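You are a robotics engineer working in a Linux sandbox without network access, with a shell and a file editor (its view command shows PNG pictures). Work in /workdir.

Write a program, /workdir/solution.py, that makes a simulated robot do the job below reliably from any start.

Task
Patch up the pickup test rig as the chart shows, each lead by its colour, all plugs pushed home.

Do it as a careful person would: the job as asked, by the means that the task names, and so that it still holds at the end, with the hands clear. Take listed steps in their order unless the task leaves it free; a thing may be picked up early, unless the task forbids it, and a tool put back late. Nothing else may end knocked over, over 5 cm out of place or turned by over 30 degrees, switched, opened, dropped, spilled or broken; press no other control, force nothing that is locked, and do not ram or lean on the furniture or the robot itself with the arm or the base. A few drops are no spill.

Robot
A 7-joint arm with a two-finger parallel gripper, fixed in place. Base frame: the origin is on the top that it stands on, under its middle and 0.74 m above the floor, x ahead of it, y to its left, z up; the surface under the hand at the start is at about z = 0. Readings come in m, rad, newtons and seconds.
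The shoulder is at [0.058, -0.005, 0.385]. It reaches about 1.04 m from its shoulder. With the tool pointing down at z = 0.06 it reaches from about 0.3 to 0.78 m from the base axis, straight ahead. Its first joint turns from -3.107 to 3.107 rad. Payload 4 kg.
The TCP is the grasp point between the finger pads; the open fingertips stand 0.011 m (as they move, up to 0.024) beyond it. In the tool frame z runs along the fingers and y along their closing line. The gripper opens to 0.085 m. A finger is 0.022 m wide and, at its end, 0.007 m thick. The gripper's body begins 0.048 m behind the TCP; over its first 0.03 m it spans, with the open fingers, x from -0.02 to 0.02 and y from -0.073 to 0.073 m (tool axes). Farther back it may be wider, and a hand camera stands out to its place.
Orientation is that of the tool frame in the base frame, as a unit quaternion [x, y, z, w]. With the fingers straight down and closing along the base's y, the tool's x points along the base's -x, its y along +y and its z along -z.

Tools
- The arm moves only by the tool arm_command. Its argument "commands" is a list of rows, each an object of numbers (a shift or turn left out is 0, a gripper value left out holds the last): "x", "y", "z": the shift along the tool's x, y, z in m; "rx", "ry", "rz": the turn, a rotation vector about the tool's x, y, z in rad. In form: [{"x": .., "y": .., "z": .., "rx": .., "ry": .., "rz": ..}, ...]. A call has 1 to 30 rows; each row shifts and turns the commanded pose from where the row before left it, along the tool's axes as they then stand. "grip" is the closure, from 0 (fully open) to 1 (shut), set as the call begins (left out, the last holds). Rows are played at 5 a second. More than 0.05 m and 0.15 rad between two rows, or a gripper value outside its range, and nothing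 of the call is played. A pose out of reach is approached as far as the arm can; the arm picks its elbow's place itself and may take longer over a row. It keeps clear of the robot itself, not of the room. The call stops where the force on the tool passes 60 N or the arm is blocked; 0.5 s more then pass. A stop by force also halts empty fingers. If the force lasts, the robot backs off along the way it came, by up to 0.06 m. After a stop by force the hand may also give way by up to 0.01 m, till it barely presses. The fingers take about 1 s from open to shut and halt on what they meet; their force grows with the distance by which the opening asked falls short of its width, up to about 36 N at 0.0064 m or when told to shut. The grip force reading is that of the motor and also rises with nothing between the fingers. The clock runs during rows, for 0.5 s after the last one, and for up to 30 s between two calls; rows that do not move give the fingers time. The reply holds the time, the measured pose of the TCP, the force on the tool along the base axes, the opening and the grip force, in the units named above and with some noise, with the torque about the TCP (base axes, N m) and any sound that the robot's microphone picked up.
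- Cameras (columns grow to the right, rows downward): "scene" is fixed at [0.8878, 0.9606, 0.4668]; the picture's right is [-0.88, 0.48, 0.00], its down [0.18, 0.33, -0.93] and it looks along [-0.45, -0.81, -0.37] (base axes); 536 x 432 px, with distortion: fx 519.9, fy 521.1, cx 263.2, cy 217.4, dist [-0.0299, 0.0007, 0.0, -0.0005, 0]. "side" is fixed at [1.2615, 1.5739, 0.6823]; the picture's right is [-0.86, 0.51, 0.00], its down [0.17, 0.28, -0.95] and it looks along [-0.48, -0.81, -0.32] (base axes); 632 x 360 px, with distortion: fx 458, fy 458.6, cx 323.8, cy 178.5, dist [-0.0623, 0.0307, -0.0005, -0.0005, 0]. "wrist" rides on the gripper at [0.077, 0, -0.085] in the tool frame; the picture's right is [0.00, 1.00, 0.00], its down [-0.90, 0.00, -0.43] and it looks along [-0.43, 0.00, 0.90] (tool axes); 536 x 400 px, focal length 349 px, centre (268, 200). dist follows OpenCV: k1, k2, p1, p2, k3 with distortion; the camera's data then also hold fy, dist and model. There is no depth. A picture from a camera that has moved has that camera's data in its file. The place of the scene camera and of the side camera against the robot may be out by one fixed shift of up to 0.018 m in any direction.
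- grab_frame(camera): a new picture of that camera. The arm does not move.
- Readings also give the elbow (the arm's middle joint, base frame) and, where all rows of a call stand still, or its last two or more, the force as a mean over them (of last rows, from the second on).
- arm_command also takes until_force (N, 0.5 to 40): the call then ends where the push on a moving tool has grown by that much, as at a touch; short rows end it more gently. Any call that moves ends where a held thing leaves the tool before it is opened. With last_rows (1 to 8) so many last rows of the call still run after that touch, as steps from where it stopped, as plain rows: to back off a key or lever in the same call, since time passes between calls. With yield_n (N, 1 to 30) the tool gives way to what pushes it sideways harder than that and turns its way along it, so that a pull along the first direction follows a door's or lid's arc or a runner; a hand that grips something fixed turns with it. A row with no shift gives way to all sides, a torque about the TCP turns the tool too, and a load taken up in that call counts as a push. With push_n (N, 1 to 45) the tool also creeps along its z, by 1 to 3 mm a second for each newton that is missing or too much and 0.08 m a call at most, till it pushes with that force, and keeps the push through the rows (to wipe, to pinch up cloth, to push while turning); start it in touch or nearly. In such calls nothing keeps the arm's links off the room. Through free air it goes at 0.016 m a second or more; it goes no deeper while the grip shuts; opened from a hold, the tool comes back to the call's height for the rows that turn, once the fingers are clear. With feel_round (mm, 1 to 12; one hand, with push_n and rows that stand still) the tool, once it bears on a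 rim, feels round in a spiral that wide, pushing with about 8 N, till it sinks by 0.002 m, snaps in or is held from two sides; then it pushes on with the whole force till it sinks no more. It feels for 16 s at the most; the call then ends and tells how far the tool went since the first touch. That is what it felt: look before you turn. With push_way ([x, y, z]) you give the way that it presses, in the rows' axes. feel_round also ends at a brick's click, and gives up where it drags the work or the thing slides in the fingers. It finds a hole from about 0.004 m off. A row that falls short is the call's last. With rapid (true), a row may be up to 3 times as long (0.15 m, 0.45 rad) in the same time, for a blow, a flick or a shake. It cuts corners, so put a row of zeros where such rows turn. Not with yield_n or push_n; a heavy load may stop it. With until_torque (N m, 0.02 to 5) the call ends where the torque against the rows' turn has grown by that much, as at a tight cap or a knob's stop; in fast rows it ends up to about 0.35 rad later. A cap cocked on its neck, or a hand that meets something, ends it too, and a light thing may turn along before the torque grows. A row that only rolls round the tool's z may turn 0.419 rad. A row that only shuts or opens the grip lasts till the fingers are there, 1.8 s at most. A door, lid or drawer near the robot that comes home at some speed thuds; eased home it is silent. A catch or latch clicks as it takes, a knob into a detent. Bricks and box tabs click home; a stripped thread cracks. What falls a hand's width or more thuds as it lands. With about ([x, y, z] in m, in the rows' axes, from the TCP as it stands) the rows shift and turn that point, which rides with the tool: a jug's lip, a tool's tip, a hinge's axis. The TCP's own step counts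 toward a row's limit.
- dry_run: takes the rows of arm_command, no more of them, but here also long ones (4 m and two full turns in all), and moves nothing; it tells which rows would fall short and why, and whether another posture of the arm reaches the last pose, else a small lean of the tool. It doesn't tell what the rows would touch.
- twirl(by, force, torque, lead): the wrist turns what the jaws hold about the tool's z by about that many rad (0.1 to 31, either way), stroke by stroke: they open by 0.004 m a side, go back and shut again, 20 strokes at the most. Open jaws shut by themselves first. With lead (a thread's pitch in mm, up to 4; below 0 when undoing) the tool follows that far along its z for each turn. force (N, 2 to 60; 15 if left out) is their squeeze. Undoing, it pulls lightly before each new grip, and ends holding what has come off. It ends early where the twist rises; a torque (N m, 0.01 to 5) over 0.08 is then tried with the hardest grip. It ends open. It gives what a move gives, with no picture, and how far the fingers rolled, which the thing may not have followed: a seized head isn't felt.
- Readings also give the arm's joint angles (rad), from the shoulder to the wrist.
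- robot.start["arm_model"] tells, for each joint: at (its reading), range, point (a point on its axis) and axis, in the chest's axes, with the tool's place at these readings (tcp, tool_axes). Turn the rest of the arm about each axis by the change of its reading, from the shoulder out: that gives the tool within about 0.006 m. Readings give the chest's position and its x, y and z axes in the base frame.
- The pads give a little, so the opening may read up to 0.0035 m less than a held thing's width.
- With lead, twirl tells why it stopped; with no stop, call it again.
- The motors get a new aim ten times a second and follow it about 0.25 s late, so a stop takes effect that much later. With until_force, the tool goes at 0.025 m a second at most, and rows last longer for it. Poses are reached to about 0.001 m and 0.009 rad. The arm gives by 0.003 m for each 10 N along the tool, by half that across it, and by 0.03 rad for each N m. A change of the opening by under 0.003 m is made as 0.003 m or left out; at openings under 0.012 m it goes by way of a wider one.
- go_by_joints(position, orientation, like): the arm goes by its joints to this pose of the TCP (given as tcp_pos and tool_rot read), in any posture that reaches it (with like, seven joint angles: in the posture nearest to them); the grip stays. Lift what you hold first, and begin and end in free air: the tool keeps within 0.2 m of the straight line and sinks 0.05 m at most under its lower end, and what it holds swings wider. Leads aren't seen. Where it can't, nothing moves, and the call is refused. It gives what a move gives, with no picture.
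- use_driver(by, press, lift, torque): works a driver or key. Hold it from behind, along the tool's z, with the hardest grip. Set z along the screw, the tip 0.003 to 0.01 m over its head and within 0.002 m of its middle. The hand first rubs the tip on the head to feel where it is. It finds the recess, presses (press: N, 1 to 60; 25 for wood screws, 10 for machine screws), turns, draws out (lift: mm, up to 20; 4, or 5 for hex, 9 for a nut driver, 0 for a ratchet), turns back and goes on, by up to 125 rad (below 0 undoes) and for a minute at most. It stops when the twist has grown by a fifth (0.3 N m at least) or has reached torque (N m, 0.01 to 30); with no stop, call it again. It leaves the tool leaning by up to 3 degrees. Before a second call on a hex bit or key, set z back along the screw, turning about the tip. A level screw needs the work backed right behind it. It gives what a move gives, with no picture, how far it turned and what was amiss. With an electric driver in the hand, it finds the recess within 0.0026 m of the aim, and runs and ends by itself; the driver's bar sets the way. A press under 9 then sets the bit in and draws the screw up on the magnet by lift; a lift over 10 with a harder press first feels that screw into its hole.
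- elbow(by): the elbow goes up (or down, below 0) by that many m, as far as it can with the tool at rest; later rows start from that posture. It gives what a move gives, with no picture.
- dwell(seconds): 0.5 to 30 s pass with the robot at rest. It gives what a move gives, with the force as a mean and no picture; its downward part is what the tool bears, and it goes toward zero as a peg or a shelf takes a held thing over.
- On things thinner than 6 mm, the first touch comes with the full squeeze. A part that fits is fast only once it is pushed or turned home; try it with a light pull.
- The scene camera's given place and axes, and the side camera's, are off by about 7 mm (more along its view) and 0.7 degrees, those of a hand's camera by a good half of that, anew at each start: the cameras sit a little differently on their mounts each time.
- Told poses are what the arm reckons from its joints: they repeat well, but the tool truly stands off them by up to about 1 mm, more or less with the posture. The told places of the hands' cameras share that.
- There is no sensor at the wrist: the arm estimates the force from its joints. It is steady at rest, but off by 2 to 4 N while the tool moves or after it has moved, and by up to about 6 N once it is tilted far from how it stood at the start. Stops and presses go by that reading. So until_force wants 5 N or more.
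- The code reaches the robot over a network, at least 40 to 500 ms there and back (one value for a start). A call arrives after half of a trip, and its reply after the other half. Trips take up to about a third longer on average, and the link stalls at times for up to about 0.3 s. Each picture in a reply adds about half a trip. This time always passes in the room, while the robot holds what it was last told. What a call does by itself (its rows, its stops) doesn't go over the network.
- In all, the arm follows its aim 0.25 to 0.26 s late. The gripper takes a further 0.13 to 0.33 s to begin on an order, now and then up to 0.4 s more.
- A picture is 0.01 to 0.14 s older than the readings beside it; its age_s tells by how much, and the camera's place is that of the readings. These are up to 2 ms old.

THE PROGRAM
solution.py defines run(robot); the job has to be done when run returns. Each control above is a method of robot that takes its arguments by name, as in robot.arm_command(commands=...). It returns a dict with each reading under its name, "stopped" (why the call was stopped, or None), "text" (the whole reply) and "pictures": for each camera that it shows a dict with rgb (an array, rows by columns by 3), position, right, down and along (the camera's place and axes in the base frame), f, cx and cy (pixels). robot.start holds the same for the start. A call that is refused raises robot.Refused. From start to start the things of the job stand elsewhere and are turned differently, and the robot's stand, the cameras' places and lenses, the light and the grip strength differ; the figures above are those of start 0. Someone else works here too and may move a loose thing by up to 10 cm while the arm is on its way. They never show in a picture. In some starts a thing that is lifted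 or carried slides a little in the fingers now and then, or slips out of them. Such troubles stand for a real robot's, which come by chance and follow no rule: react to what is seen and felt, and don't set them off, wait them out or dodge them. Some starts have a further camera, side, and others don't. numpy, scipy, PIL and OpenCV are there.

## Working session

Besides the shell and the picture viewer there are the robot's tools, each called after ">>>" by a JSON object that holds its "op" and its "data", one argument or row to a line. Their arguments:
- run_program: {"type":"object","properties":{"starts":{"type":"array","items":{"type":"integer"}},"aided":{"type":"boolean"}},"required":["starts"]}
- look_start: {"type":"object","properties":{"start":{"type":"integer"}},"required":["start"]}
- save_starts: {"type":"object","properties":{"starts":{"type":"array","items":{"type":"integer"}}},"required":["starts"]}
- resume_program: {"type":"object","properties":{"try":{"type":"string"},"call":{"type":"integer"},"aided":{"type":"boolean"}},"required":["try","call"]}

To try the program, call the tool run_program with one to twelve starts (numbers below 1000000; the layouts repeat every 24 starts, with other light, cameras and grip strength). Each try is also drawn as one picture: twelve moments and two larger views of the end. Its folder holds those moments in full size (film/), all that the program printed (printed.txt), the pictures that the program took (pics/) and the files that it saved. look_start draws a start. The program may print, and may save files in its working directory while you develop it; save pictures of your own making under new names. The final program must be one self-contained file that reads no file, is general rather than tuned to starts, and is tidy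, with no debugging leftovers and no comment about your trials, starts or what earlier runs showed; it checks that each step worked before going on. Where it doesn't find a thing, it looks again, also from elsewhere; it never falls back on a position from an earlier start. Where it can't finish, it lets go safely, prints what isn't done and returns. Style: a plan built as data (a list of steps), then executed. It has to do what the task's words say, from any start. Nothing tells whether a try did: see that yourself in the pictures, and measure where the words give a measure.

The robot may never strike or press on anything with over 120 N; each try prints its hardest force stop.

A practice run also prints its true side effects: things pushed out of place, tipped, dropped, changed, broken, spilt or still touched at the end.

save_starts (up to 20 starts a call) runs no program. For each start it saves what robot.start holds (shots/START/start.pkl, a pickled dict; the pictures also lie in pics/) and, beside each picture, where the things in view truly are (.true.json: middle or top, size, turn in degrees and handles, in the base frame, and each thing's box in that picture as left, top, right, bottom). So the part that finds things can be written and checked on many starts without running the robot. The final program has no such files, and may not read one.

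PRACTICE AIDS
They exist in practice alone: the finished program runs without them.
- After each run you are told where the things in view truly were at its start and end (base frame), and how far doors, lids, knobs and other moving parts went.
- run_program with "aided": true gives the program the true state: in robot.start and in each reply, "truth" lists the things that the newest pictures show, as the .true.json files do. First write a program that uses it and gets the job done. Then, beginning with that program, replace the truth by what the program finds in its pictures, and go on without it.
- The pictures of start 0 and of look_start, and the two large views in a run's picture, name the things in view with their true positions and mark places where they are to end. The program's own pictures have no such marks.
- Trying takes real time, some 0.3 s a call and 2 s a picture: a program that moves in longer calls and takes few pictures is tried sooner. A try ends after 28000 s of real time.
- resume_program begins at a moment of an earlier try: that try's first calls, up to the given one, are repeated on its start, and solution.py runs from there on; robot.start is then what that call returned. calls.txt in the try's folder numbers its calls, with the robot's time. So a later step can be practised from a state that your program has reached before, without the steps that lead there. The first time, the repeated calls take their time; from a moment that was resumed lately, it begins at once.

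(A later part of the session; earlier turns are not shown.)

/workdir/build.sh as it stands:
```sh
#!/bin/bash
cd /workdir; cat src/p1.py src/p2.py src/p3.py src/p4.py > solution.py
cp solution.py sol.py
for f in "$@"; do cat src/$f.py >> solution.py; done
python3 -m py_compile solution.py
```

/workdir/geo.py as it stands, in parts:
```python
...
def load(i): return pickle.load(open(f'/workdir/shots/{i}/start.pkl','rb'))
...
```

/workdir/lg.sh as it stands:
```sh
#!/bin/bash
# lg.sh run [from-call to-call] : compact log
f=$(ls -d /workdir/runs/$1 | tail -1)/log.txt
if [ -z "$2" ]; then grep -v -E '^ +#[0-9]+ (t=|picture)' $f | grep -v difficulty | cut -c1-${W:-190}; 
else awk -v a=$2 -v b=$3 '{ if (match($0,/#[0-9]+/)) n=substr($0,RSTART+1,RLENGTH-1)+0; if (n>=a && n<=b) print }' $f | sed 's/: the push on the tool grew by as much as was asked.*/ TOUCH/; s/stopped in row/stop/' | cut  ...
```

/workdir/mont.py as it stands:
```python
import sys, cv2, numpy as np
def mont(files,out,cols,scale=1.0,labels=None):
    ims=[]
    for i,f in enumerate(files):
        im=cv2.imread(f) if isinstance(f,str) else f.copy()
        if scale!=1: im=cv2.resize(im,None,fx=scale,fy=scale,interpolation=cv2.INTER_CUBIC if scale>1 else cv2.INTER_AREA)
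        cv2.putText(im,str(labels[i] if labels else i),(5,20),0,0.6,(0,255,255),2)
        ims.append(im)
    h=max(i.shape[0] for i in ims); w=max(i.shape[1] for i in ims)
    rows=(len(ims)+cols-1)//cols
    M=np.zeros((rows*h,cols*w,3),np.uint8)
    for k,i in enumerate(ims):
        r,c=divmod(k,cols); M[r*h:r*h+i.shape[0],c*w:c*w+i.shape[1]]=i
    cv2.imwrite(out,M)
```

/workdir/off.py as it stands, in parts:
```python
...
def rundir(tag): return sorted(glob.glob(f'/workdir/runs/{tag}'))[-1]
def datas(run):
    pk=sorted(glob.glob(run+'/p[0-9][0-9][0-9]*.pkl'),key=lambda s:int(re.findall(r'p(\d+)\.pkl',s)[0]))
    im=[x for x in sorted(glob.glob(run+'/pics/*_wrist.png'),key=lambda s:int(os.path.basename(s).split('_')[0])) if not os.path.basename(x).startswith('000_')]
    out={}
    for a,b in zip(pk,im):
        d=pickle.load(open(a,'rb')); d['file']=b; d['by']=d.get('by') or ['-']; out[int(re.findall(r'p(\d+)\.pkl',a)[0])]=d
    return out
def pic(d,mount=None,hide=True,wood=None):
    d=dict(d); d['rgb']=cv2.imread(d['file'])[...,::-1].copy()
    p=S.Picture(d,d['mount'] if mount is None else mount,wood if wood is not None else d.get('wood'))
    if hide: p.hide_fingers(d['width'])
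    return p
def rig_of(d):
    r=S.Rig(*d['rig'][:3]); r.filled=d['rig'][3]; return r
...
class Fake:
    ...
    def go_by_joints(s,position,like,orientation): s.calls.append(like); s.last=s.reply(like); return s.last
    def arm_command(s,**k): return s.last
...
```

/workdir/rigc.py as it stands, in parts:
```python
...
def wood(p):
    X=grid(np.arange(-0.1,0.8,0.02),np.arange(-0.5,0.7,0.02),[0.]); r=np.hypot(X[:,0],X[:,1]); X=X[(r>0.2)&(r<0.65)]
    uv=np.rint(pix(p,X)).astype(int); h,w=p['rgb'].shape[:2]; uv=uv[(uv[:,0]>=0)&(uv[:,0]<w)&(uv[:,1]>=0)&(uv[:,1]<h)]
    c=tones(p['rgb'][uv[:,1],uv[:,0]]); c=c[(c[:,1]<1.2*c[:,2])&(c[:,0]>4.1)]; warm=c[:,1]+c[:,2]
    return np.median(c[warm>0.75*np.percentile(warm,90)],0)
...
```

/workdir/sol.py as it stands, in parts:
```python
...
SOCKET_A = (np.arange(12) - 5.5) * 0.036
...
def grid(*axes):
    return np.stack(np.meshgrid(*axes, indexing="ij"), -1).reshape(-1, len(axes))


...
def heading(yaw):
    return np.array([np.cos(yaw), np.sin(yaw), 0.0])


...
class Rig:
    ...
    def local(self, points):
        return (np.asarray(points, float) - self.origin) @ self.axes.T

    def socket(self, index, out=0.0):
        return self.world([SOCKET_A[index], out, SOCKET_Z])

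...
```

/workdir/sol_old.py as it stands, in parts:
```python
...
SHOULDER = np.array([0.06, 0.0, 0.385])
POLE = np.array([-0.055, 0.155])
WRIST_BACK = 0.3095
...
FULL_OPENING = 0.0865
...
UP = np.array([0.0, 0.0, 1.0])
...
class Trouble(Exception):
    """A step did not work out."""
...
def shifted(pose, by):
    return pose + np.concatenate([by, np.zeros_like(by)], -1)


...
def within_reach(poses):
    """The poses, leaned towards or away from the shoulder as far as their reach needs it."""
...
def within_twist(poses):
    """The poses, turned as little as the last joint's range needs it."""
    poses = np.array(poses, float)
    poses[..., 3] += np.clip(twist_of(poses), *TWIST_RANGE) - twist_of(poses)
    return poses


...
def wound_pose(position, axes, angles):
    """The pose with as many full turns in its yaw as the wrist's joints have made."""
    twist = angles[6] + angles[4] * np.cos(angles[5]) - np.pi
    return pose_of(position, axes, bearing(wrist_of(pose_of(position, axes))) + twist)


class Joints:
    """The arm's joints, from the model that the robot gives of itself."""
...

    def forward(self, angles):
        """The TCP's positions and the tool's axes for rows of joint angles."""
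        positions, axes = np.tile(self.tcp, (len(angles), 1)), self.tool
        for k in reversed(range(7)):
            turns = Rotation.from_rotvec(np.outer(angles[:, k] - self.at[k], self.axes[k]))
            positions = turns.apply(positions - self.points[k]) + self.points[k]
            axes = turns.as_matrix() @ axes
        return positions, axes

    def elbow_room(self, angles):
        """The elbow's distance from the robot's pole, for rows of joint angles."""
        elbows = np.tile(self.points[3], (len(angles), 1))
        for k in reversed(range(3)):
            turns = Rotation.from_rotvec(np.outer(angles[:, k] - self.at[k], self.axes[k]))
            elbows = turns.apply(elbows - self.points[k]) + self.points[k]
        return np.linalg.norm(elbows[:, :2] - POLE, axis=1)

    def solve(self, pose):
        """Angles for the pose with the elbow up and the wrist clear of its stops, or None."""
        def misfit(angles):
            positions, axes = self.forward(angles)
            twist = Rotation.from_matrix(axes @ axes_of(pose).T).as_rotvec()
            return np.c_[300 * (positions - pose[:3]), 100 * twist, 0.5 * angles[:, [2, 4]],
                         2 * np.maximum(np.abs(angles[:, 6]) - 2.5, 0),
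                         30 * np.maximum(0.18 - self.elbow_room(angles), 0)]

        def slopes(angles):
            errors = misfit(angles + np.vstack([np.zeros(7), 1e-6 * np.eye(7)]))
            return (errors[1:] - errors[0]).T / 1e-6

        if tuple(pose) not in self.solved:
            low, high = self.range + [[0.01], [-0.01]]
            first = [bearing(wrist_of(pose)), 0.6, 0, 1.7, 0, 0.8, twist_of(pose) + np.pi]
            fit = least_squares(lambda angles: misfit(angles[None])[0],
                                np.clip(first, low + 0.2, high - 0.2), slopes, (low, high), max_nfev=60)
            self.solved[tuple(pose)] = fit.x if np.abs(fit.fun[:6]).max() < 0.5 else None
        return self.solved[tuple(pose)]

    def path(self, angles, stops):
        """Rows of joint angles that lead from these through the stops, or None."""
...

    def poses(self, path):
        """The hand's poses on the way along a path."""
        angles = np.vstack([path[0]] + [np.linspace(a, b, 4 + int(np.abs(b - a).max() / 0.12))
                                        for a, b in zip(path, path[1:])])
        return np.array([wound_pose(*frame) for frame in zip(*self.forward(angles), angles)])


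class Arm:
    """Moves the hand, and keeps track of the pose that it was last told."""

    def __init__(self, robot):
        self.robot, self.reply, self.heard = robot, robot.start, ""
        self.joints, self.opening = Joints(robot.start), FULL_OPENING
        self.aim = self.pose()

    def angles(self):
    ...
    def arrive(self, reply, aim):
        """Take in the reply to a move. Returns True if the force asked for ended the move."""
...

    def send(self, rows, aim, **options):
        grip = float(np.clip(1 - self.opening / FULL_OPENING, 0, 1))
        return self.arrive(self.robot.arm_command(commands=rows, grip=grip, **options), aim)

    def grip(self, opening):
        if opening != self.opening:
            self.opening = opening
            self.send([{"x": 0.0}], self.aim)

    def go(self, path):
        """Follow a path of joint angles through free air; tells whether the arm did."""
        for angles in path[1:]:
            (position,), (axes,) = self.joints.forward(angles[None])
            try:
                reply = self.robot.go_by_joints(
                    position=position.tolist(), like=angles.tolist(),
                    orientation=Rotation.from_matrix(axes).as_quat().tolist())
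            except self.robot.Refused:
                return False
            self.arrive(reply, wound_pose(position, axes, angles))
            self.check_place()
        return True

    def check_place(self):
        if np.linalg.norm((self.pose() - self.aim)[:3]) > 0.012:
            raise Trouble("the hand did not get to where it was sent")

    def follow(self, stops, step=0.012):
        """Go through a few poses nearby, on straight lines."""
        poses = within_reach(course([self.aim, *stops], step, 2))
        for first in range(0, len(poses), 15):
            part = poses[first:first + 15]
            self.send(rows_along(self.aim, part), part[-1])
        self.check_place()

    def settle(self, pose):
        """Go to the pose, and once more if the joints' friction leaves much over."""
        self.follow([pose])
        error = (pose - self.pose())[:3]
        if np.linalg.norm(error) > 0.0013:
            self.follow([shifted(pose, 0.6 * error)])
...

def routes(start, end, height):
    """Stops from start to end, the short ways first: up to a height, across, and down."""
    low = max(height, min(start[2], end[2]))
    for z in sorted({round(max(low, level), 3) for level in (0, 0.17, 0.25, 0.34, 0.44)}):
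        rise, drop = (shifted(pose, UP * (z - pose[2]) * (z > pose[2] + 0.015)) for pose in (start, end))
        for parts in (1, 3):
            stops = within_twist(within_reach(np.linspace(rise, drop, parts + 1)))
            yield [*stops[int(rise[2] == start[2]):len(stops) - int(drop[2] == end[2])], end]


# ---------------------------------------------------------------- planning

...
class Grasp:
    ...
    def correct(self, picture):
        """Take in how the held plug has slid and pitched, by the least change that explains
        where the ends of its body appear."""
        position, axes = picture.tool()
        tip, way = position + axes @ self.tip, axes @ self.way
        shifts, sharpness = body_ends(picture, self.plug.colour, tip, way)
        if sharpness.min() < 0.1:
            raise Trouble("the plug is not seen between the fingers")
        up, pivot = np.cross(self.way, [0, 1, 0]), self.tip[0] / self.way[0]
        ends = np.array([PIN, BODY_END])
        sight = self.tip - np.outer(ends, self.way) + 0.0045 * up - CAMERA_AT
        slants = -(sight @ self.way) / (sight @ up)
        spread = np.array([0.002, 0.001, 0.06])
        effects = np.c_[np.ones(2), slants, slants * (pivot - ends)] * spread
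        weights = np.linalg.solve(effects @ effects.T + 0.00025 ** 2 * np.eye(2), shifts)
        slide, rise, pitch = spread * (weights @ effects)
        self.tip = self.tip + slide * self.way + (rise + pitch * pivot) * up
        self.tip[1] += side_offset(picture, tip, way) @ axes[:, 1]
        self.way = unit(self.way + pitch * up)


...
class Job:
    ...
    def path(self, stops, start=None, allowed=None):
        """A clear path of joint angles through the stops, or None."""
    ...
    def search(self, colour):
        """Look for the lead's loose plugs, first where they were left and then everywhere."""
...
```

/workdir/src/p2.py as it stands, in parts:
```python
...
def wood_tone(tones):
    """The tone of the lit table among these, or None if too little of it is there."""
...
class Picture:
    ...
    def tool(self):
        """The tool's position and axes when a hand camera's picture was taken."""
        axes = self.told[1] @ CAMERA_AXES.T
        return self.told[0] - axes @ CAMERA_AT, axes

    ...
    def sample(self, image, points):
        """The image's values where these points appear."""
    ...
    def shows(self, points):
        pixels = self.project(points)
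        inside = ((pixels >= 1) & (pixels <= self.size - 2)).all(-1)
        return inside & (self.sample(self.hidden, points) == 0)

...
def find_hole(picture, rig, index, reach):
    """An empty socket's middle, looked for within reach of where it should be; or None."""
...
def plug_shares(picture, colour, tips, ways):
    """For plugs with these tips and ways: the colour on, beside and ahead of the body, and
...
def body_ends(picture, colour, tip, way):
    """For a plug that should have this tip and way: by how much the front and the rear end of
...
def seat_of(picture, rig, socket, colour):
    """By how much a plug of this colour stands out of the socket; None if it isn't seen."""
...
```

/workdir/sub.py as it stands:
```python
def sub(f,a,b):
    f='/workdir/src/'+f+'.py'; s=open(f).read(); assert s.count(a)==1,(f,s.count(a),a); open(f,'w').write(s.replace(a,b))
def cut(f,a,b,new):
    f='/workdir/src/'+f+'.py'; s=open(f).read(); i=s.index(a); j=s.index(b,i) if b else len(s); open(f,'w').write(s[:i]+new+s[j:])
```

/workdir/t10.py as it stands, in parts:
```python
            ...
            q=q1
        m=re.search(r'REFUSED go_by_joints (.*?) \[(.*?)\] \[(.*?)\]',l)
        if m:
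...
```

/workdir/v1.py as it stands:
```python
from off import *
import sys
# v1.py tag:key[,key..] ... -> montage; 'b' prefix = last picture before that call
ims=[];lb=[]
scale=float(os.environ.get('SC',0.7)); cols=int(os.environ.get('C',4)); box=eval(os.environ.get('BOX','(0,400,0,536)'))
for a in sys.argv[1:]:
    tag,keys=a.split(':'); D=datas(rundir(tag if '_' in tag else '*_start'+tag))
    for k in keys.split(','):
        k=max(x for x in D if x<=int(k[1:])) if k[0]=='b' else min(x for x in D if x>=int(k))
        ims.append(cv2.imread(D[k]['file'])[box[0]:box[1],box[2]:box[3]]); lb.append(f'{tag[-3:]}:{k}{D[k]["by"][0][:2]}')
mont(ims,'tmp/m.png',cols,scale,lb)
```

```bash
cd /workdir && python3 - <<'E'
from sub import *
cut('p3','    def forward(self, angles):','    def solve(self, pose):','''    def forward(self, angles):
        """For rows of joint angles: the TCP's positions, the tool's axes, and how far the
        forearm stays from the robot's pole."""
        turns = Rotation.from_rotvec(((angles - self.at)[..., None] * self.axes).reshape(-1, 3))
        turns = turns.as_matrix().reshape(-1, 7, 3, 3)
        links = np.diff(np.vstack([self.points, self.tcp]), axis=0)
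        points, turned = [np.tile(self.points[0], (len(angles), 1))], np.eye(3)
        for k in range(7):
            turned = turned @ turns[:, k]
            points.append(points[-1] + turned @ links[k])
        forearm = np.linspace(points[3], points[5], 9)[..., :2]
        return points[7], turned @ self.tool, np.linalg.norm(forearm - POLE, axis=-1).min(0)

''')
sub('p3','''            positions, axes = self.forward(angles)
''','''            positions, axes, room = self.forward(angles)
''')
sub('p3','''30 * np.maximum(0.18 - self.elbow_room(angles), 0)]''','''60 * np.maximum(POLE_ROOM + 0.03 - room, 0)]''')
cut('p3','    def poses(self, path):','class Arm','''    def poses(self, path):
        """The hand's poses on the way along a path, and the forearm's room at each."""
        angles = np.vstack([path[0]] + [np.linspace(a, b, 4 + int(np.abs(b - a).max() / 0.12))
                                        for a, b in zip(path, path[1:])])
        positions, axes, room = self.forward(angles)
        return np.array([wound_pose(*frame) for frame in zip(positions, axes, angles)]), room


''')
sub('p1','POLE = np.array([-0.055, 0.155])','POLE, POLE_ROOM = np.array([-0.055, 0.155]), 0.135')
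cut('p3','    def send(self, rows, aim, **options):','    def check_place','''    def send(self, rows, aim, **options):
        grip = float(np.clip(1 - self.opening / FULL_OPENING, 0, 1))
        try:
            reply = self.robot.arm_command(commands=rows, grip=grip, **options)
        except self.robot.Refused as refusal:
            raise Trouble(f"the move was refused: {refusal}") from None
        return self.arrive(reply, aim)

    def grip(self, opening):
        if opening != self.opening:
            self.opening = opening
            self.send([{"x": 0.0}], self.aim)

    def go_to(self, angles):
        """Take these joint angles; tells whether the robot was willing to."""
        (position,), (axes,), _ = self.joints.forward(angles[None])
        try:
            reply = self.robot.go_by_joints(position=position.tolist(), like=angles.tolist(),
                                            orientation=Rotation.from_matrix(axes).as_quat().tolist())
        except self.robot.Refused:
            return False
        self.arrive(reply, wound_pose(position, axes, angles))
        self.check_place()
        return True

    def go(self, path):
        """Follow a path of joint angles through free air, if there is one; tells whether the
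        arm did. Where something holds the arm up, it backs off the way it came."""
        if path is None:
            return False
        for before, angles in zip(path, path[1:]):
            try:
                if not self.go_to(angles):
                    return False
            except Trouble:
                self.go_to(before)
                raise
        return True

''')
cut('p3','def routes(','# ---------------------------------------------------------------- planning','''def routes(start, end, levels):
    """Lists of stops from start to end: up to a level, across to a second one, and down.
    levels holds such pairs of heights, the best first."""
    low, offered = min(start[2], end[2]), set()
    for pair, longest in itertools.product(levels, (np.inf, 0.2, 0.08)):
        lifts = np.maximum(pair, low) - [start[2], end[2]]
        rise, drop = (shifted(pose, UP * lift * (lift > 0.015)) for pose, lift in zip((start, end), lifts))
        stops = []
        for here, there in zip((start, rise, drop), (rise, drop, end)):
            if np.any(here != there):
                parts = 1 + int(np.linalg.norm((there - here)[:3]) / longest)
                stops += list(np.linspace(here, there, parts + 1)[1:])
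        key = np.round(stops, 4).tobytes()
        if key not in offered:
            offered.add(key)
            yield [*within_twist(within_reach([start] + stops))[1:-1], end]


''')
sub('p3','''        if sharpness.min() < 0.1:
            raise''','''        if sharpness[1] < 0.1:
            raise''')
sub('p3','''        weights = np.linalg.solve(effects @ effects.T + 0.00025 ** 2 * np.eye(2), shifts)''','''        noise = np.where(sharpness < 0.1, 0.02, 0.00025)
        weights = np.linalg.solve(effects @ effects.T + np.diag(noise ** 2), shifts)''')
E
cat > t15.py <<'E'
from off import *
import sol_old as O,time
st=pickle.load(open('shots/1/start.pkl','rb')); J=S.Joints(st); K=O.Joints(st)
q=np.random.default_rng(0).uniform(-2,2,(5,7)); a=J.forward(q); b=K.forward(q)
print(np.abs(a[0]-b[0]).max(),np.abs(a[1]-b[1]).max(),a[2],K.elbow_room(q))
# all refusals and accepted
ref=[];acc=[]
for run in sorted(glob.glob('runs/014_*')):
    for l in open(run+'/log.txt'):
        if 'REFUSED' in l:
            m=re.findall(r'\[(.*?)\]',l); qq=[float(x) for x in m[-1].split()]
            if len(qq)==7: ref.append(qq)
        m=re.search(r'n=0 .* q=(\[.*?\])',l)
        if m: acc.append(eval(m.group(1)))
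r=J.forward(np.array(ref))[2]; a=J.forward(np.array(acc))[2]
print(len(r),np.unique(r.round(3))); print(len(a),np.sort(a)[:30].round(3))
t=time.time()
for k in range(20): J.solve(np.array([0.4+0.01*k,0.1,0.2,-2,0,0]))
print((time.time()-t)/20)
E
./build.sh; python3 t15.py
```

```text
4.440892098500626e-16 2.220446049250313e-16 [0.3814 0.1998 0.4972 0.4414 0.2978] [0.3814 0.1998 0.4972 0.4414 0.2978]
173 [0.003 0.005 0.006 0.007 0.01  0.011 0.012 0.013 0.015 0.016 0.018 0.02  0.021 0.023 0.027 0.029 0.031 0.032 0.052 0.059 0.061 0.063 0.069 0.071 0.076 0.08  0.086 0.091 0.095 0.096 0.098 0.099 0.103
 0.104 0.108 0.116 0.117 0.119 0.121 0.122 0.124 0.125 0.127 0.128 0.129 0.132 0.136 0.142 0.153 0.172 0.178 0.179 0.248 0.334 0.428]
2625 [0.108 0.108 0.112 0.121 0.121 0.121 0.121 0.123 0.125 0.127 0.128 0.128 0.128 0.132 0.132 0.134 0.137 0.139 0.142 0.142 0.143 0.144 0.145 0.147 0.147 0.147 0.148 0.148 0.148 0.148]
0.01163543462753296
```

```bash
cd /workdir && cat > t16.py <<'E'
from off import *
import sys
st=pickle.load(open('shots/1/start.pkl','rb')); J=S.Joints(st); seen=set()
for run in sorted(glob.glob('runs/'+sys.argv[1])):
    for l in open(run+'/log.txt'):
        m=re.search(r' q=(\[.*?\])',l)
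        if m: last=np.array(eval(m.group(1)))
        if 'REFUSED' in l:
            m=re.findall(r'\[(.*?)\]',l); qq=np.array([float(x) for x in m[-1].split()])
            if len(qq)!=7: print(l[:200]); continue
            room=J.forward(np.linspace(last,qq,20))[2]
            key=(run,round(room.min(),3))
            if room.min()>float(sys.argv[2]) and key not in seen: seen.add(key); print(run[-2:],l.strip()[:150].replace('REFUSED go_by_joints',''),m[-2],qq,'from',last,room.min().round(3))
E
python3 t16.py '014_*' 0.135
```

```text
25 #68  it found no way there; nothing moved [0.032 0.386 0.44 ] [ 1.12  0.24 -0.66  1.53  0.15  1.43  1.24] 0.032 0.386 0.44  [ 1.12  0.24 -0.66  1.53  0.15  1.43  1.24] from [ 1.1  0.3 -0.6  1.5  0.2  1.4  1.2] 0.142
25 #325  it found no way there; nothing moved [-0.055  0.545  0.084] [ 2.08  1.02  0.56  1.46 -0.64  0.85 -2.54] -0.055  0.545  0.084 [ 2.08  1.02  0.56  1.46 -0.64  0.85 -2.54] from [ 1.4  1.1  0.1  1.  -0.1  1.  -2.6] 0.172
25 #331  it found no way there; nothing moved [-0.055  0.545  0.084] [ 2.08  1.02  0.56  1.46 -0.64  0.85 -2.54] -0.055  0.545  0.084 [ 2.08  1.02  0.56  1.46 -0.64  0.85 -2.54] from [ 1.8  0.8 -0.   1.4  0.   0.9 -3. ] 0.149
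25 #339  it found no way there; nothing moved [-0.055  0.545  0.084] [ 2.08  1.02  0.56  1.46 -0.64  0.85 -2.54] -0.055  0.545  0.084 [ 2.08  1.02  0.56  1.46 -0.64  0.85 -2.54] from [ 1.7  0.7 -0.   1.3  0.   1.1 -3. ] 0.143
25 #508  it found no way there; nothing moved [0.12  0.345 0.085] [ 1.54  0.72  0.09  2.2   0.15  0.22 -1.65] 0.12  0.345 0.085 [ 1.54  0.72  0.09  2.2   0.15  0.22 -1.65] from [ 1.2 -0.1 -0.   1.8 -0.   1.4 -1.2] 0.147
27 #37  it found no way there; nothing moved [0.197 0.398 0.4  ] [ 1.12  0.29 -0.16  1.54  0.05  1.32  1.07] 0.197 0.398 0.4   [ 1.12  0.29 -0.16  1.54  0.05  1.32  1.07] from [ 1.7 -0.2  0.4  1.8  0.3  1.4  1.8] 0.155
28 #833  it found no way there; nothing moved [0.288 0.024 0.111] [ 0.52  0.62  0.41  2.5  -0.76  0.21 -2.56] 0.288 0.024 0.111 [ 0.52  0.62  0.41  2.5  -0.76  0.21 -2.56] from [-0.5  0.7  0.2  2.4 -0.4  0.2  0. ] 0.334
28 #835  it found no way there; nothing moved [ 0.237 -0.086  0.102] [-0.31  0.65  0.08  2.49  0.03  0.21 -1.33]  0.237 -0.086  0.102 [-0.31  0.65  0.08  2.49  0.03  0.21 -1.33] from [-1.   0.7 -0.   2.5  0.1  0.1  0.6] 0.428
33 #383  it found no way there; nothing moved [ 0.323 -0.131  0.42 ] [-1.22 -0.13 -0.51  1.93 -0.24  1.22  2.26]  0.323 -0.131  0.42  [-1.22 -0.13 -0.51  1.93 -0.24  1.22  2.26] from [-0.4  0.1 -0.3  1.7 -0.2  1.1  1.6] 0.136
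```

```bash
cd /workdir && python3 - <<'E'
from sub import *
sub('p3','60 * np.maximum(POLE_ROOM + 0.03 - room, 0)','40 * np.maximum(POLE_ROOM + 0.045 - room, 0)')
E
./build.sh; cat > t17.py <<'E'
from off import *
import collections,sys
R=collections.defaultdict(list)
for run in sorted(glob.glob('runs/'+sys.argv[1])):
    D=datas(run)
    for k,d in D.items():
        if d['by'][0] in('seats','push_home'):
            p=pic(d); rig=rig_of(d); a,dd,z=rig.local(p.tool()[0])
            for s in range(12):
                if abs(S.SOCKET_A[s]-a)<0.06 and p.shows(rig.socket(s,0.0)[None])[0]:
                    h=S.find_hole(p,rig,s,0.002) is not None
                    key=(d['by'][0],round(z,2) if d['by'][0]=='seats' else 0,s in rig.filled)
                    o=S.seat_of(p,rig,s,rig.filled[s]) if s in rig.filled else None
                    R[key].append((h,o is not None,o is not None and o>S.HOME))
                    if s in rig.filled and d['by'][0]=='seats' and (o is None or o>0.002): print(run[-2:],k,s,rig.filled[s],'hole',h,o)
for k,v in R.items(): print(k,len(v),'hole/seen/proud',np.sum(v,0))
E
python3 t17.py '014_*'
```

```text
25 628 10 green hole True None
25 630 10 green hole True None
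32 439 9 blue hole True 0.003500000000000051
32 441 9 blue hole True 0.0032000000000000526
33 370 4 red hole False None
33 370 6 green hole False None
33 1713 4 red hole False None
33 1713 6 green hole False None
('push_home', 0, False) 94 hole/seen/proud [87  0  0]
('push_home', 0, True) 427 hole/seen/proud [ 67 425   3]
('seats', np.float64(0.16), True) 210 hole/seen/proud [ 43 209   1]
('seats', np.float64(0.13), True) 31 hole/seen/proud [ 4 26  1]
('seats', np.float64(0.16), False) 4 hole/seen/proud [3 0 0]
('seats', np.float64(0.13), False) 1 hole/seen/proud [0 0 0]
```

```bash
cd /workdir && SC=1 C=3 BOX='(60,330,90,450)' python3 v1.py 32:439,441 33:368,370 25:628,630; W=170 ./lg.sh 014_start32 436 452
```

```text
    #436 t=976 n=0 adz=[-0.0003, 0.0202, 0.1605] F=[0.4, -1.6, 1.1] w=0.0196 q=[1.0, 0.7, -0.0, 1.8, -0.0, 0.7, 2.2]  
    #437 picture ['seats', 'inspect']
  = seat_of (_, _, 4, red) 0.0005
  = seat_of (_, _, 5, blue) 0.0001
  = seat_of (_, _, 6, green) 0.0000
  = seat_of (_, _, 7, purple) 0.0012
 = seats ((4, 5, 6, 7)) 4:0.0005 5:0.0001 6:0.0000 7:0.0012
    #438 t=978 n=0 adz=[0.1439, 0.0196, 0.1601] F=[1.1, 0.4, 1.6] w=0.0196 q=[0.7, 0.5, 0.0, 2.1, -0.0, 0.5, 2.4]  
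    #439 picture ['seats', 'inspect']
  = seat_of (_, _, 8, yellow) 0.0002
  = seat_of (_, _, 9, blue) 0.0035
  = seat_of (_, _, 10, green) -0.0001
  = seat_of (_, _, 11, purple) 0.0001
    #440 t=979 n=0 adz=[0.1444, -0.0001, 0.1295] F=[1.5, 0.3, 0.5] w=0.0196 q=[0.7, 0.6, -0.0, 2.1, 0.0, 0.4, 2.4]  
    #441 picture ['seats', 'inspect']
  = seat_of (_, _, 8, yellow) -0.0003
  = seat_of (_, _, 9, blue) 0.0032
  = seat_of (_, _, 10, green) -0.0004
  = seat_of (_, _, 11, purple) -0.0003
 = seats ((8, 9, 10, 11)) 8:-0.0003 9:0.0032 10:-0.0004 11:-0.0003
 > take_at_socket (9, 0.0032)
    #442 t=981 n=1 adz=[0.1442, 0.0, 0.1299] F=[1.4, 0.3, 0.4] w=0.0228 q=[0.7, 0.6, -0.0, 2.1, 0.0, 0.4, 2.4]  
    #443 t=982 n=0 adz=[0.126, 0.0224, 0.1198] F=[0.4, -1.9, 0.0] w=0.0224 q=[0.8, 0.6, -0.0, 2.1, 0.0, 0.4, 2.3]  
    #444 t=984 n=5 adz=[0.1263, 0.0224, 0.0806] F=[0.0, -1.8, 1.1] w=0.0224 q=[0.8, 0.7, -0.0, 2.1, 0.0, 0.3, 2.3]  
    #445 t=986 n=7 adz=[0.1261, 0.0222, 0.0596] F=[0.8, -2.2, 0.3] w=0.0224 q=[0.8, 0.8, -0.0, 2.1, 0.0, 0.2, 2.3]  
    #446 t=988 n=1 adz=[0.1262, 0.0222, 0.0601] F=[-0.2, -2.0, 0.6] w=0.0108 q=[0.8, 0.8, -0.0, 2.1, 0.0, 0.2, 2.3]  
 > push_home (9)
    #447 t=992 n=19 adz=[0.1262, 0.0153, 0.0593] F=[-0.6, -0.9, 0.3] w=0.0108 q=[0.7, 0.8, -0.0, 2.1, 0.0, 0.3, 2.4] stop 16: the force on the tool changed by as much as 
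  > let_go ()
    #448 t=993 n=1 adz=[0.1262, 0.0153, 0.0593] F=[0.1, -0.8, 0.3] w=0.0108 q=[0.7, 0.8, -0.0, 2.1, 0.0, 0.3, 2.4]  
    #449 t=994 n=1 adz=[0.1262, 0.0154, 0.0592] F=[-0.9, -0.7, 0.3] w=0.0196 q=[0.7, 0.8, -0.0, 2.1, 0.0, 0.3, 2.4]  
    #450 t=996 n=6 adz=[0.1256, 0.0145, 0.1194] F=[1.4, -1.0, 1.0] w=0.0196 q=[0.7, 0.7, -0.1, 2.1, 0.0, 0.4, 2.4]  
    #451 picture ['push_home', 'inspect']
  = seat_of (_, _, 9, blue) 0.0002
> plug_in (yellow, 1)
> plug_in (yellow, 2)
> plug_in (blue, 1)
> plug_in (blue, 2)
> plug_in (red, 1)
> plug_in (red, 2)
> plug_in (green, 1)
> plug_in (green, 2)
> plug_in (white, 1)
> plug_in (white, 2)
 > close_in (white)
    #452 t=998 n=1 adz=[0.1257, 0.0146, 0.119] F=[1.4, -0.9, 1.0] w=0.0256 q=[0.7, 0.7, -0.1, 2.1, 0.0, 0.4, 2.4]  
```

View /workdir/tmp/m.png

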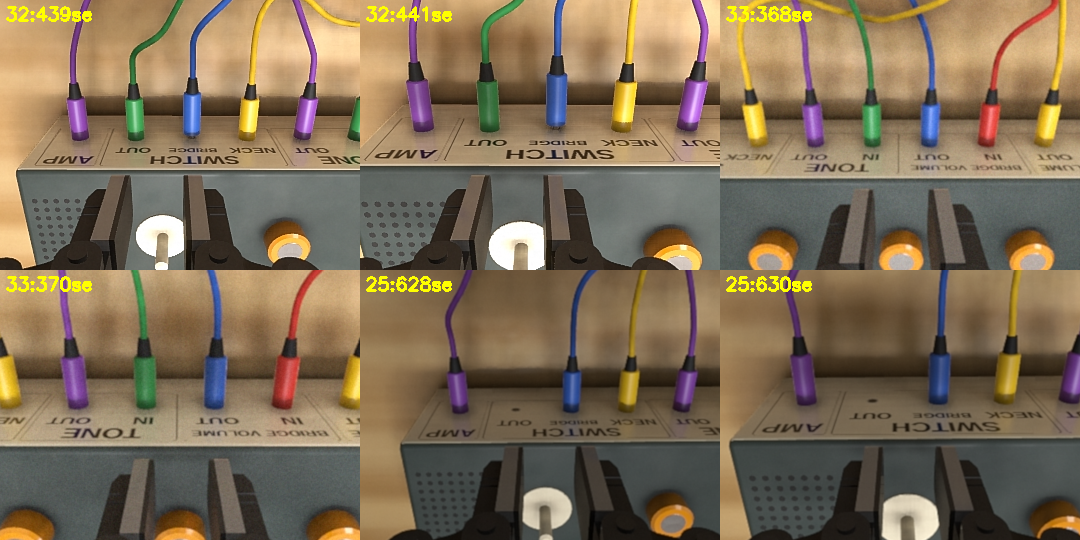

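```bash
cd /workdir && grep -n "not in the fingers" runs/014_start32/log.txt | head -2; n=$(grep -n "not in the fingers" runs/014_start32/log.txt | head -1 | cut -d: -f1); sed -n "$((n-14)),$((n+8))p" runs/014_start32/log.txt | sed 's/: the force on the tool changed by as much as.*asked/ TOUCH/' | cut -c1-200; python3 - <<'E'
from off import *
D=datas(rundir('014_start33'))
for k in (364,366,368,370,372,374):
    if k not in D: continue
    d=D[k]; p=pic(d); rig=rig_of(d); print(k,p.wood,d['wood'])
    for s in (4,5,6,7):
        if p.shows(rig.socket(s,0.02)[None])[0]:
            c=rig.filled[s]; way=S.heading(rig.yaw)[None]; sh=S.plug_shares(p,c,rig.socket(s)+way*S.PIN,way)[:,0]
            print('  ',s,c,sh.round(2),p.sample(p.tones,rig.socket(s,0.014)[None]+0.004*S.UP)[0].round(2),S.body_ends(p,c,rig.socket(s)+way[0]*S.PIN,way[0]).ravel())
E
```

```text
200: ! push_home the plug is not in the fingers as it should be
201:! plug_in the plug is not in the fingers as it should be
  = correct d=[0.4 0.1 1.1] tip=[-33.    0.1  24.3] tilt 0.001 -> 0.028
 > swing_to_socket (9)
    #119 t=302 n=0 adz=[0.1256, 0.0595, 0.1152] F=[0.1, 0.1, 1.1] w=0.0104 q=[0.9, 0.6, -0.0, 2.2, 0.1, 0.3, 2.2]  
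 = swing_to_socket  (9, [0.312, 0.259, 0.0654, -0.0003, -0.0, -0.0276])
 > insert (9, [0.312, 0.259, 0.0654, -0.0003, -0.0, -0.0276])
    #120 t=304 n=6 adz=[0.1264, 0.0476, 0.065] F=[0.4, -2.1, 1.2] w=0.0104 q=[0.8, 0.8, 0.0, 2.2, 0.1, 0.1, 2.2]  
    #121 picture ['insert', 'plug_in']
  = correct d=[ 0.2  0.1 -0.8] tip=[-32.8   0.2  23.5] tilt 0.028 -> 0.004
    #122 t=306 n=2 adz=[0.1262, 0.0408, 0.0655] F=[0.1, -0.1, 3.2] w=0.0104 q=[0.8, 0.8, -0.0, 2.2, 0.1, 0.2, 2.2]  
    #123 t=310 n=21 adz=[0.1262, 0.0251, 0.0654] F=[-0.6, -1.9, 1.4] w=0.0100 q=[0.8, 0.8, -0.0, 2.1, 0.1, 0.2, 2.2] stopped in row 16 TOUCH; the commanded pose now lies on the r 
  = pin_at (9) [-0.0001, -0.0077, -0.0]
 > push_home (9)
    #124 t=314 n=19 adz=[0.1262, 0.0113, 0.0706] F=[-1.9, -0.4, 3.8] w=0.0000 q=[0.7, 0.8, -0.1, 2.1, 0.2, 0.3, 2.2] stopped in row 17 TOUCH; the commanded pose now lies on the r 
    #125 t=315 n=1 adz=[0.1262, 0.0113, 0.0706] F=[-1.4, -0.7, 3.6] w=0.0000 q=[0.7, 0.8, -0.1, 2.1, 0.2, 0.3, 2.2]  
 ! push_home the plug is not in the fingers as it should be
! plug_in the plug is not in the fingers as it should be
> recover ()
 > let_go ()
    #126 t=316 n=1 adz=[0.1262, 0.0113, 0.0706] F=[-1.3, -0.8, 3.5] w=0.0000 q=[0.7, 0.8, -0.1, 2.1, 0.2, 0.3, 2.2]  
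    #127 t=318 n=1 adz=[0.1262, 0.0114, 0.0705] F=[-0.1, -0.1, 2.5] w=0.0200 q=[0.7, 0.8, -0.1, 2.1, 0.2, 0.3, 2.2]  
    #128 t=320 n=6 adz=[0.1254, 0.0111, 0.13] F=[1.3, -0.8, 1.3] w=0.0200 q=[0.7, 0.6, -0.1, 2.1, 0.2, 0.4, 2.2]  
> plug_in (blue, 2)
> plug_in (red, 1)
366 [5.1475 0.1956 0.3283] [5.0093 0.199  0.3357]
   4 red [0.95 0.   0.   0.73] [ 0.05  0.39 -0.34] [-0.0001  0.0005  0.38    0.5511]
   5 blue [1.   0.01 0.09 0.64] [ 0.1  -0.41 -0.71] [-0.0001  0.0005  0.3361  0.4564]
   6 green [0.99 0.33 0.   0.83] [-0.   -0.6  -0.05] [-0.0003  0.0007  0.2895  0.522 ]
368 [5.065  0.1958 0.3218] [5.0533 0.2079 0.3438]
   4 red [0.99 0.   0.   0.86] [ 0.07  0.46 -0.31] [-0.0006 -0.0003  0.3816  0.6037]
   5 blue [1.   0.   0.01 0.76] [ 0.14 -0.43 -0.75] [-0.0007 -0.0002  0.3304  0.4244]
   6 green [1.   0.   0.   0.87] [ 0.06 -0.62 -0.03] [-0.0009 -0.0001  0.3128  0.458 ]
   7 purple [1.   0.   0.   0.74] [ 0.19  0.1  -0.78] [-0.0006 -0.0001  0.4145  0.5406]
370 [5.03   0.3404 0.7866] [4.6584 0.2477 0.4431]
   4 red [0.01 0.   0.   0.05] [-0.07  0.36 -0.77] [-0.0006 -0.0002  0.3722  0.6416]
   5 blue [1.   0.76 1.   0.  ] [-0.25 -0.57 -1.26] [-0.0006 -0.0002  0.3833  0.4485]
   6 green [0.11 0.   0.   0.  ] [-0.4  -0.85 -0.38] [-0.0008 -0.0002  0.3839  0.5196]
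   7 purple [1.   0.03 0.   0.01] [ 0.06 -0.03 -1.24] [-0.0007 -0.0001  0.4769  0.5674]
372 [5.0613 0.1992 0.3506] [4.8112 0.358  0.8381]Traceback (most recent call last):
  File "<stdin>", line 8, in <module>
KeyError: 6
```

```bash
cd /workdir && cat > t18.py <<'E'
from off import *
table=S.grid(np.arange(-0.2,0.9,0.01),np.arange(-0.7,0.8,0.01),[0.0]); r=np.hypot(table[:,0],table[:,1]); table=table[(r>0.2)&(r<0.95)]
q=lambda x:'/'.join('%.2f'%v for v in np.nanpercentile(x,[0,10,50,90,100]))
for run in sorted(glob.glob('runs/014_*')):
    D=datas(run); ks=list(D)[:120]; 
    if len(ks)<20: continue
    A=[];B=[];F=[];ref=None
    for k in ks:
        p=pic(D[k],hide=False); A.append(p.wood)
        if ref is None: ref=p.wood
        t=p.sample(p.tones+p.wood.astype(np.float32),table[p.shows(table)])
        t=t[(np.abs(t[:,1]-ref[1])<0.08)&(np.abs(t[:,2]-ref[2])<0.12)]
        B.append(S.wood_tone(t) if S.wood_tone(t) is not None else np.full(3,np.nan))
    A,B=np.array(A),np.array(B)
    print(run[-2:],'first',ref.round(2),'own L',q(A[:,0]),'Y',q(A[:,2]),'| known L',q(B[:,0]),'Y',q(B[:,2]),np.isnan(B[:,0]).sum())
E
python3 t18.py
```

```text
25 first [4.96 0.18 0.33] own L 4.72/4.80/4.92/5.03/5.12 Y 0.31/0.32/0.33/0.36/0.47 | known L 4.72/4.80/4.92/5.03/5.12 Y 0.31/0.32/0.33/0.35/0.36 0
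26 first [5.11 0.27 0.42] own L 4.87/4.97/5.06/5.14/5.20 Y 0.41/0.42/0.43/0.44/0.46 | known L 4.88/4.98/5.07/5.15/5.20 Y 0.41/0.41/0.43/0.44/0.45 0
27 first [4.73 0.2  0.39] own L 4.50/4.59/4.68/4.77/4.83 Y 0.37/0.37/0.39/0.41/0.42 | known L 4.50/4.59/4.68/4.78/4.83 Y 0.37/0.37/0.39/0.41/0.42 0
28 first [4.96 0.16 0.34] own L 4.63/4.76/4.84/4.92/5.03 Y 0.26/0.33/0.34/0.36/0.38 | known L 4.64/4.77/4.84/4.92/5.02 Y 0.27/0.33/0.34/0.36/0.38 0
29 first [4.95 0.21 0.36] own L 4.82/4.82/4.90/5.00/5.05 Y 0.36/0.37/0.40/0.41/0.41 | known L 4.84/4.86/4.93/5.01/5.06 Y 0.36/0.37/0.40/0.40/0.40 0
30 first [4.99 0.23 0.37] own L 4.85/4.88/4.98/5.08/5.16 Y 0.36/0.37/0.38/0.40/0.42 | known L 4.85/4.88/4.99/5.09/5.17 Y 0.36/0.37/0.38/0.40/0.42 0
31 first [5.13 0.22 0.4 ] own L 4.91/4.98/5.05/5.18/5.26 Y 0.38/0.39/0.41/0.44/0.81 | known L 4.92/4.99/5.06/5.19/5.27 Y 0.38/0.39/0.41/0.44/0.45 0
32 first [5.33 0.19 0.31] own L 5.03/5.13/5.28/5.34/5.38 Y 0.30/0.31/0.33/0.35/0.37 | known L 5.04/5.15/5.29/5.35/5.36 Y 0.30/0.31/0.33/0.35/0.37 0
33 first [5.22 0.19 0.31] own L 4.94/5.04/5.16/5.22/5.29 Y 0.30/0.31/0.32/0.34/0.79 | known L 4.95/5.05/5.16/5.23/5.29 Y 0.30/0.31/0.32/0.34/0.36 0
34 first [5.18 0.27 0.44] own L 4.79/4.84/4.97/5.11/5.18 Y 0.43/0.44/0.45/0.47/0.49 | known L 4.80/4.84/4.99/5.12/5.22 Y 0.43/0.44/0.45/0.47/0.49 0
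35 first [5.26 0.13 0.27] own L 5.14/5.17/5.23/5.33/5.37 Y 0.26/0.26/0.28/0.30/0.31 | known L 5.14/5.17/5.24/5.35/5.42 Y 0.24/0.26/0.27/0.30/0.31 0
36 first [4.94 0.22 0.43] own L 4.67/4.76/4.90/5.02/5.08 Y 0.42/0.43/0.44/0.46/0.46 | known L 4.66/4.75/4.89/5.02/5.08 Y 0.42/0.43/0.44/0.46/0.46 0
```

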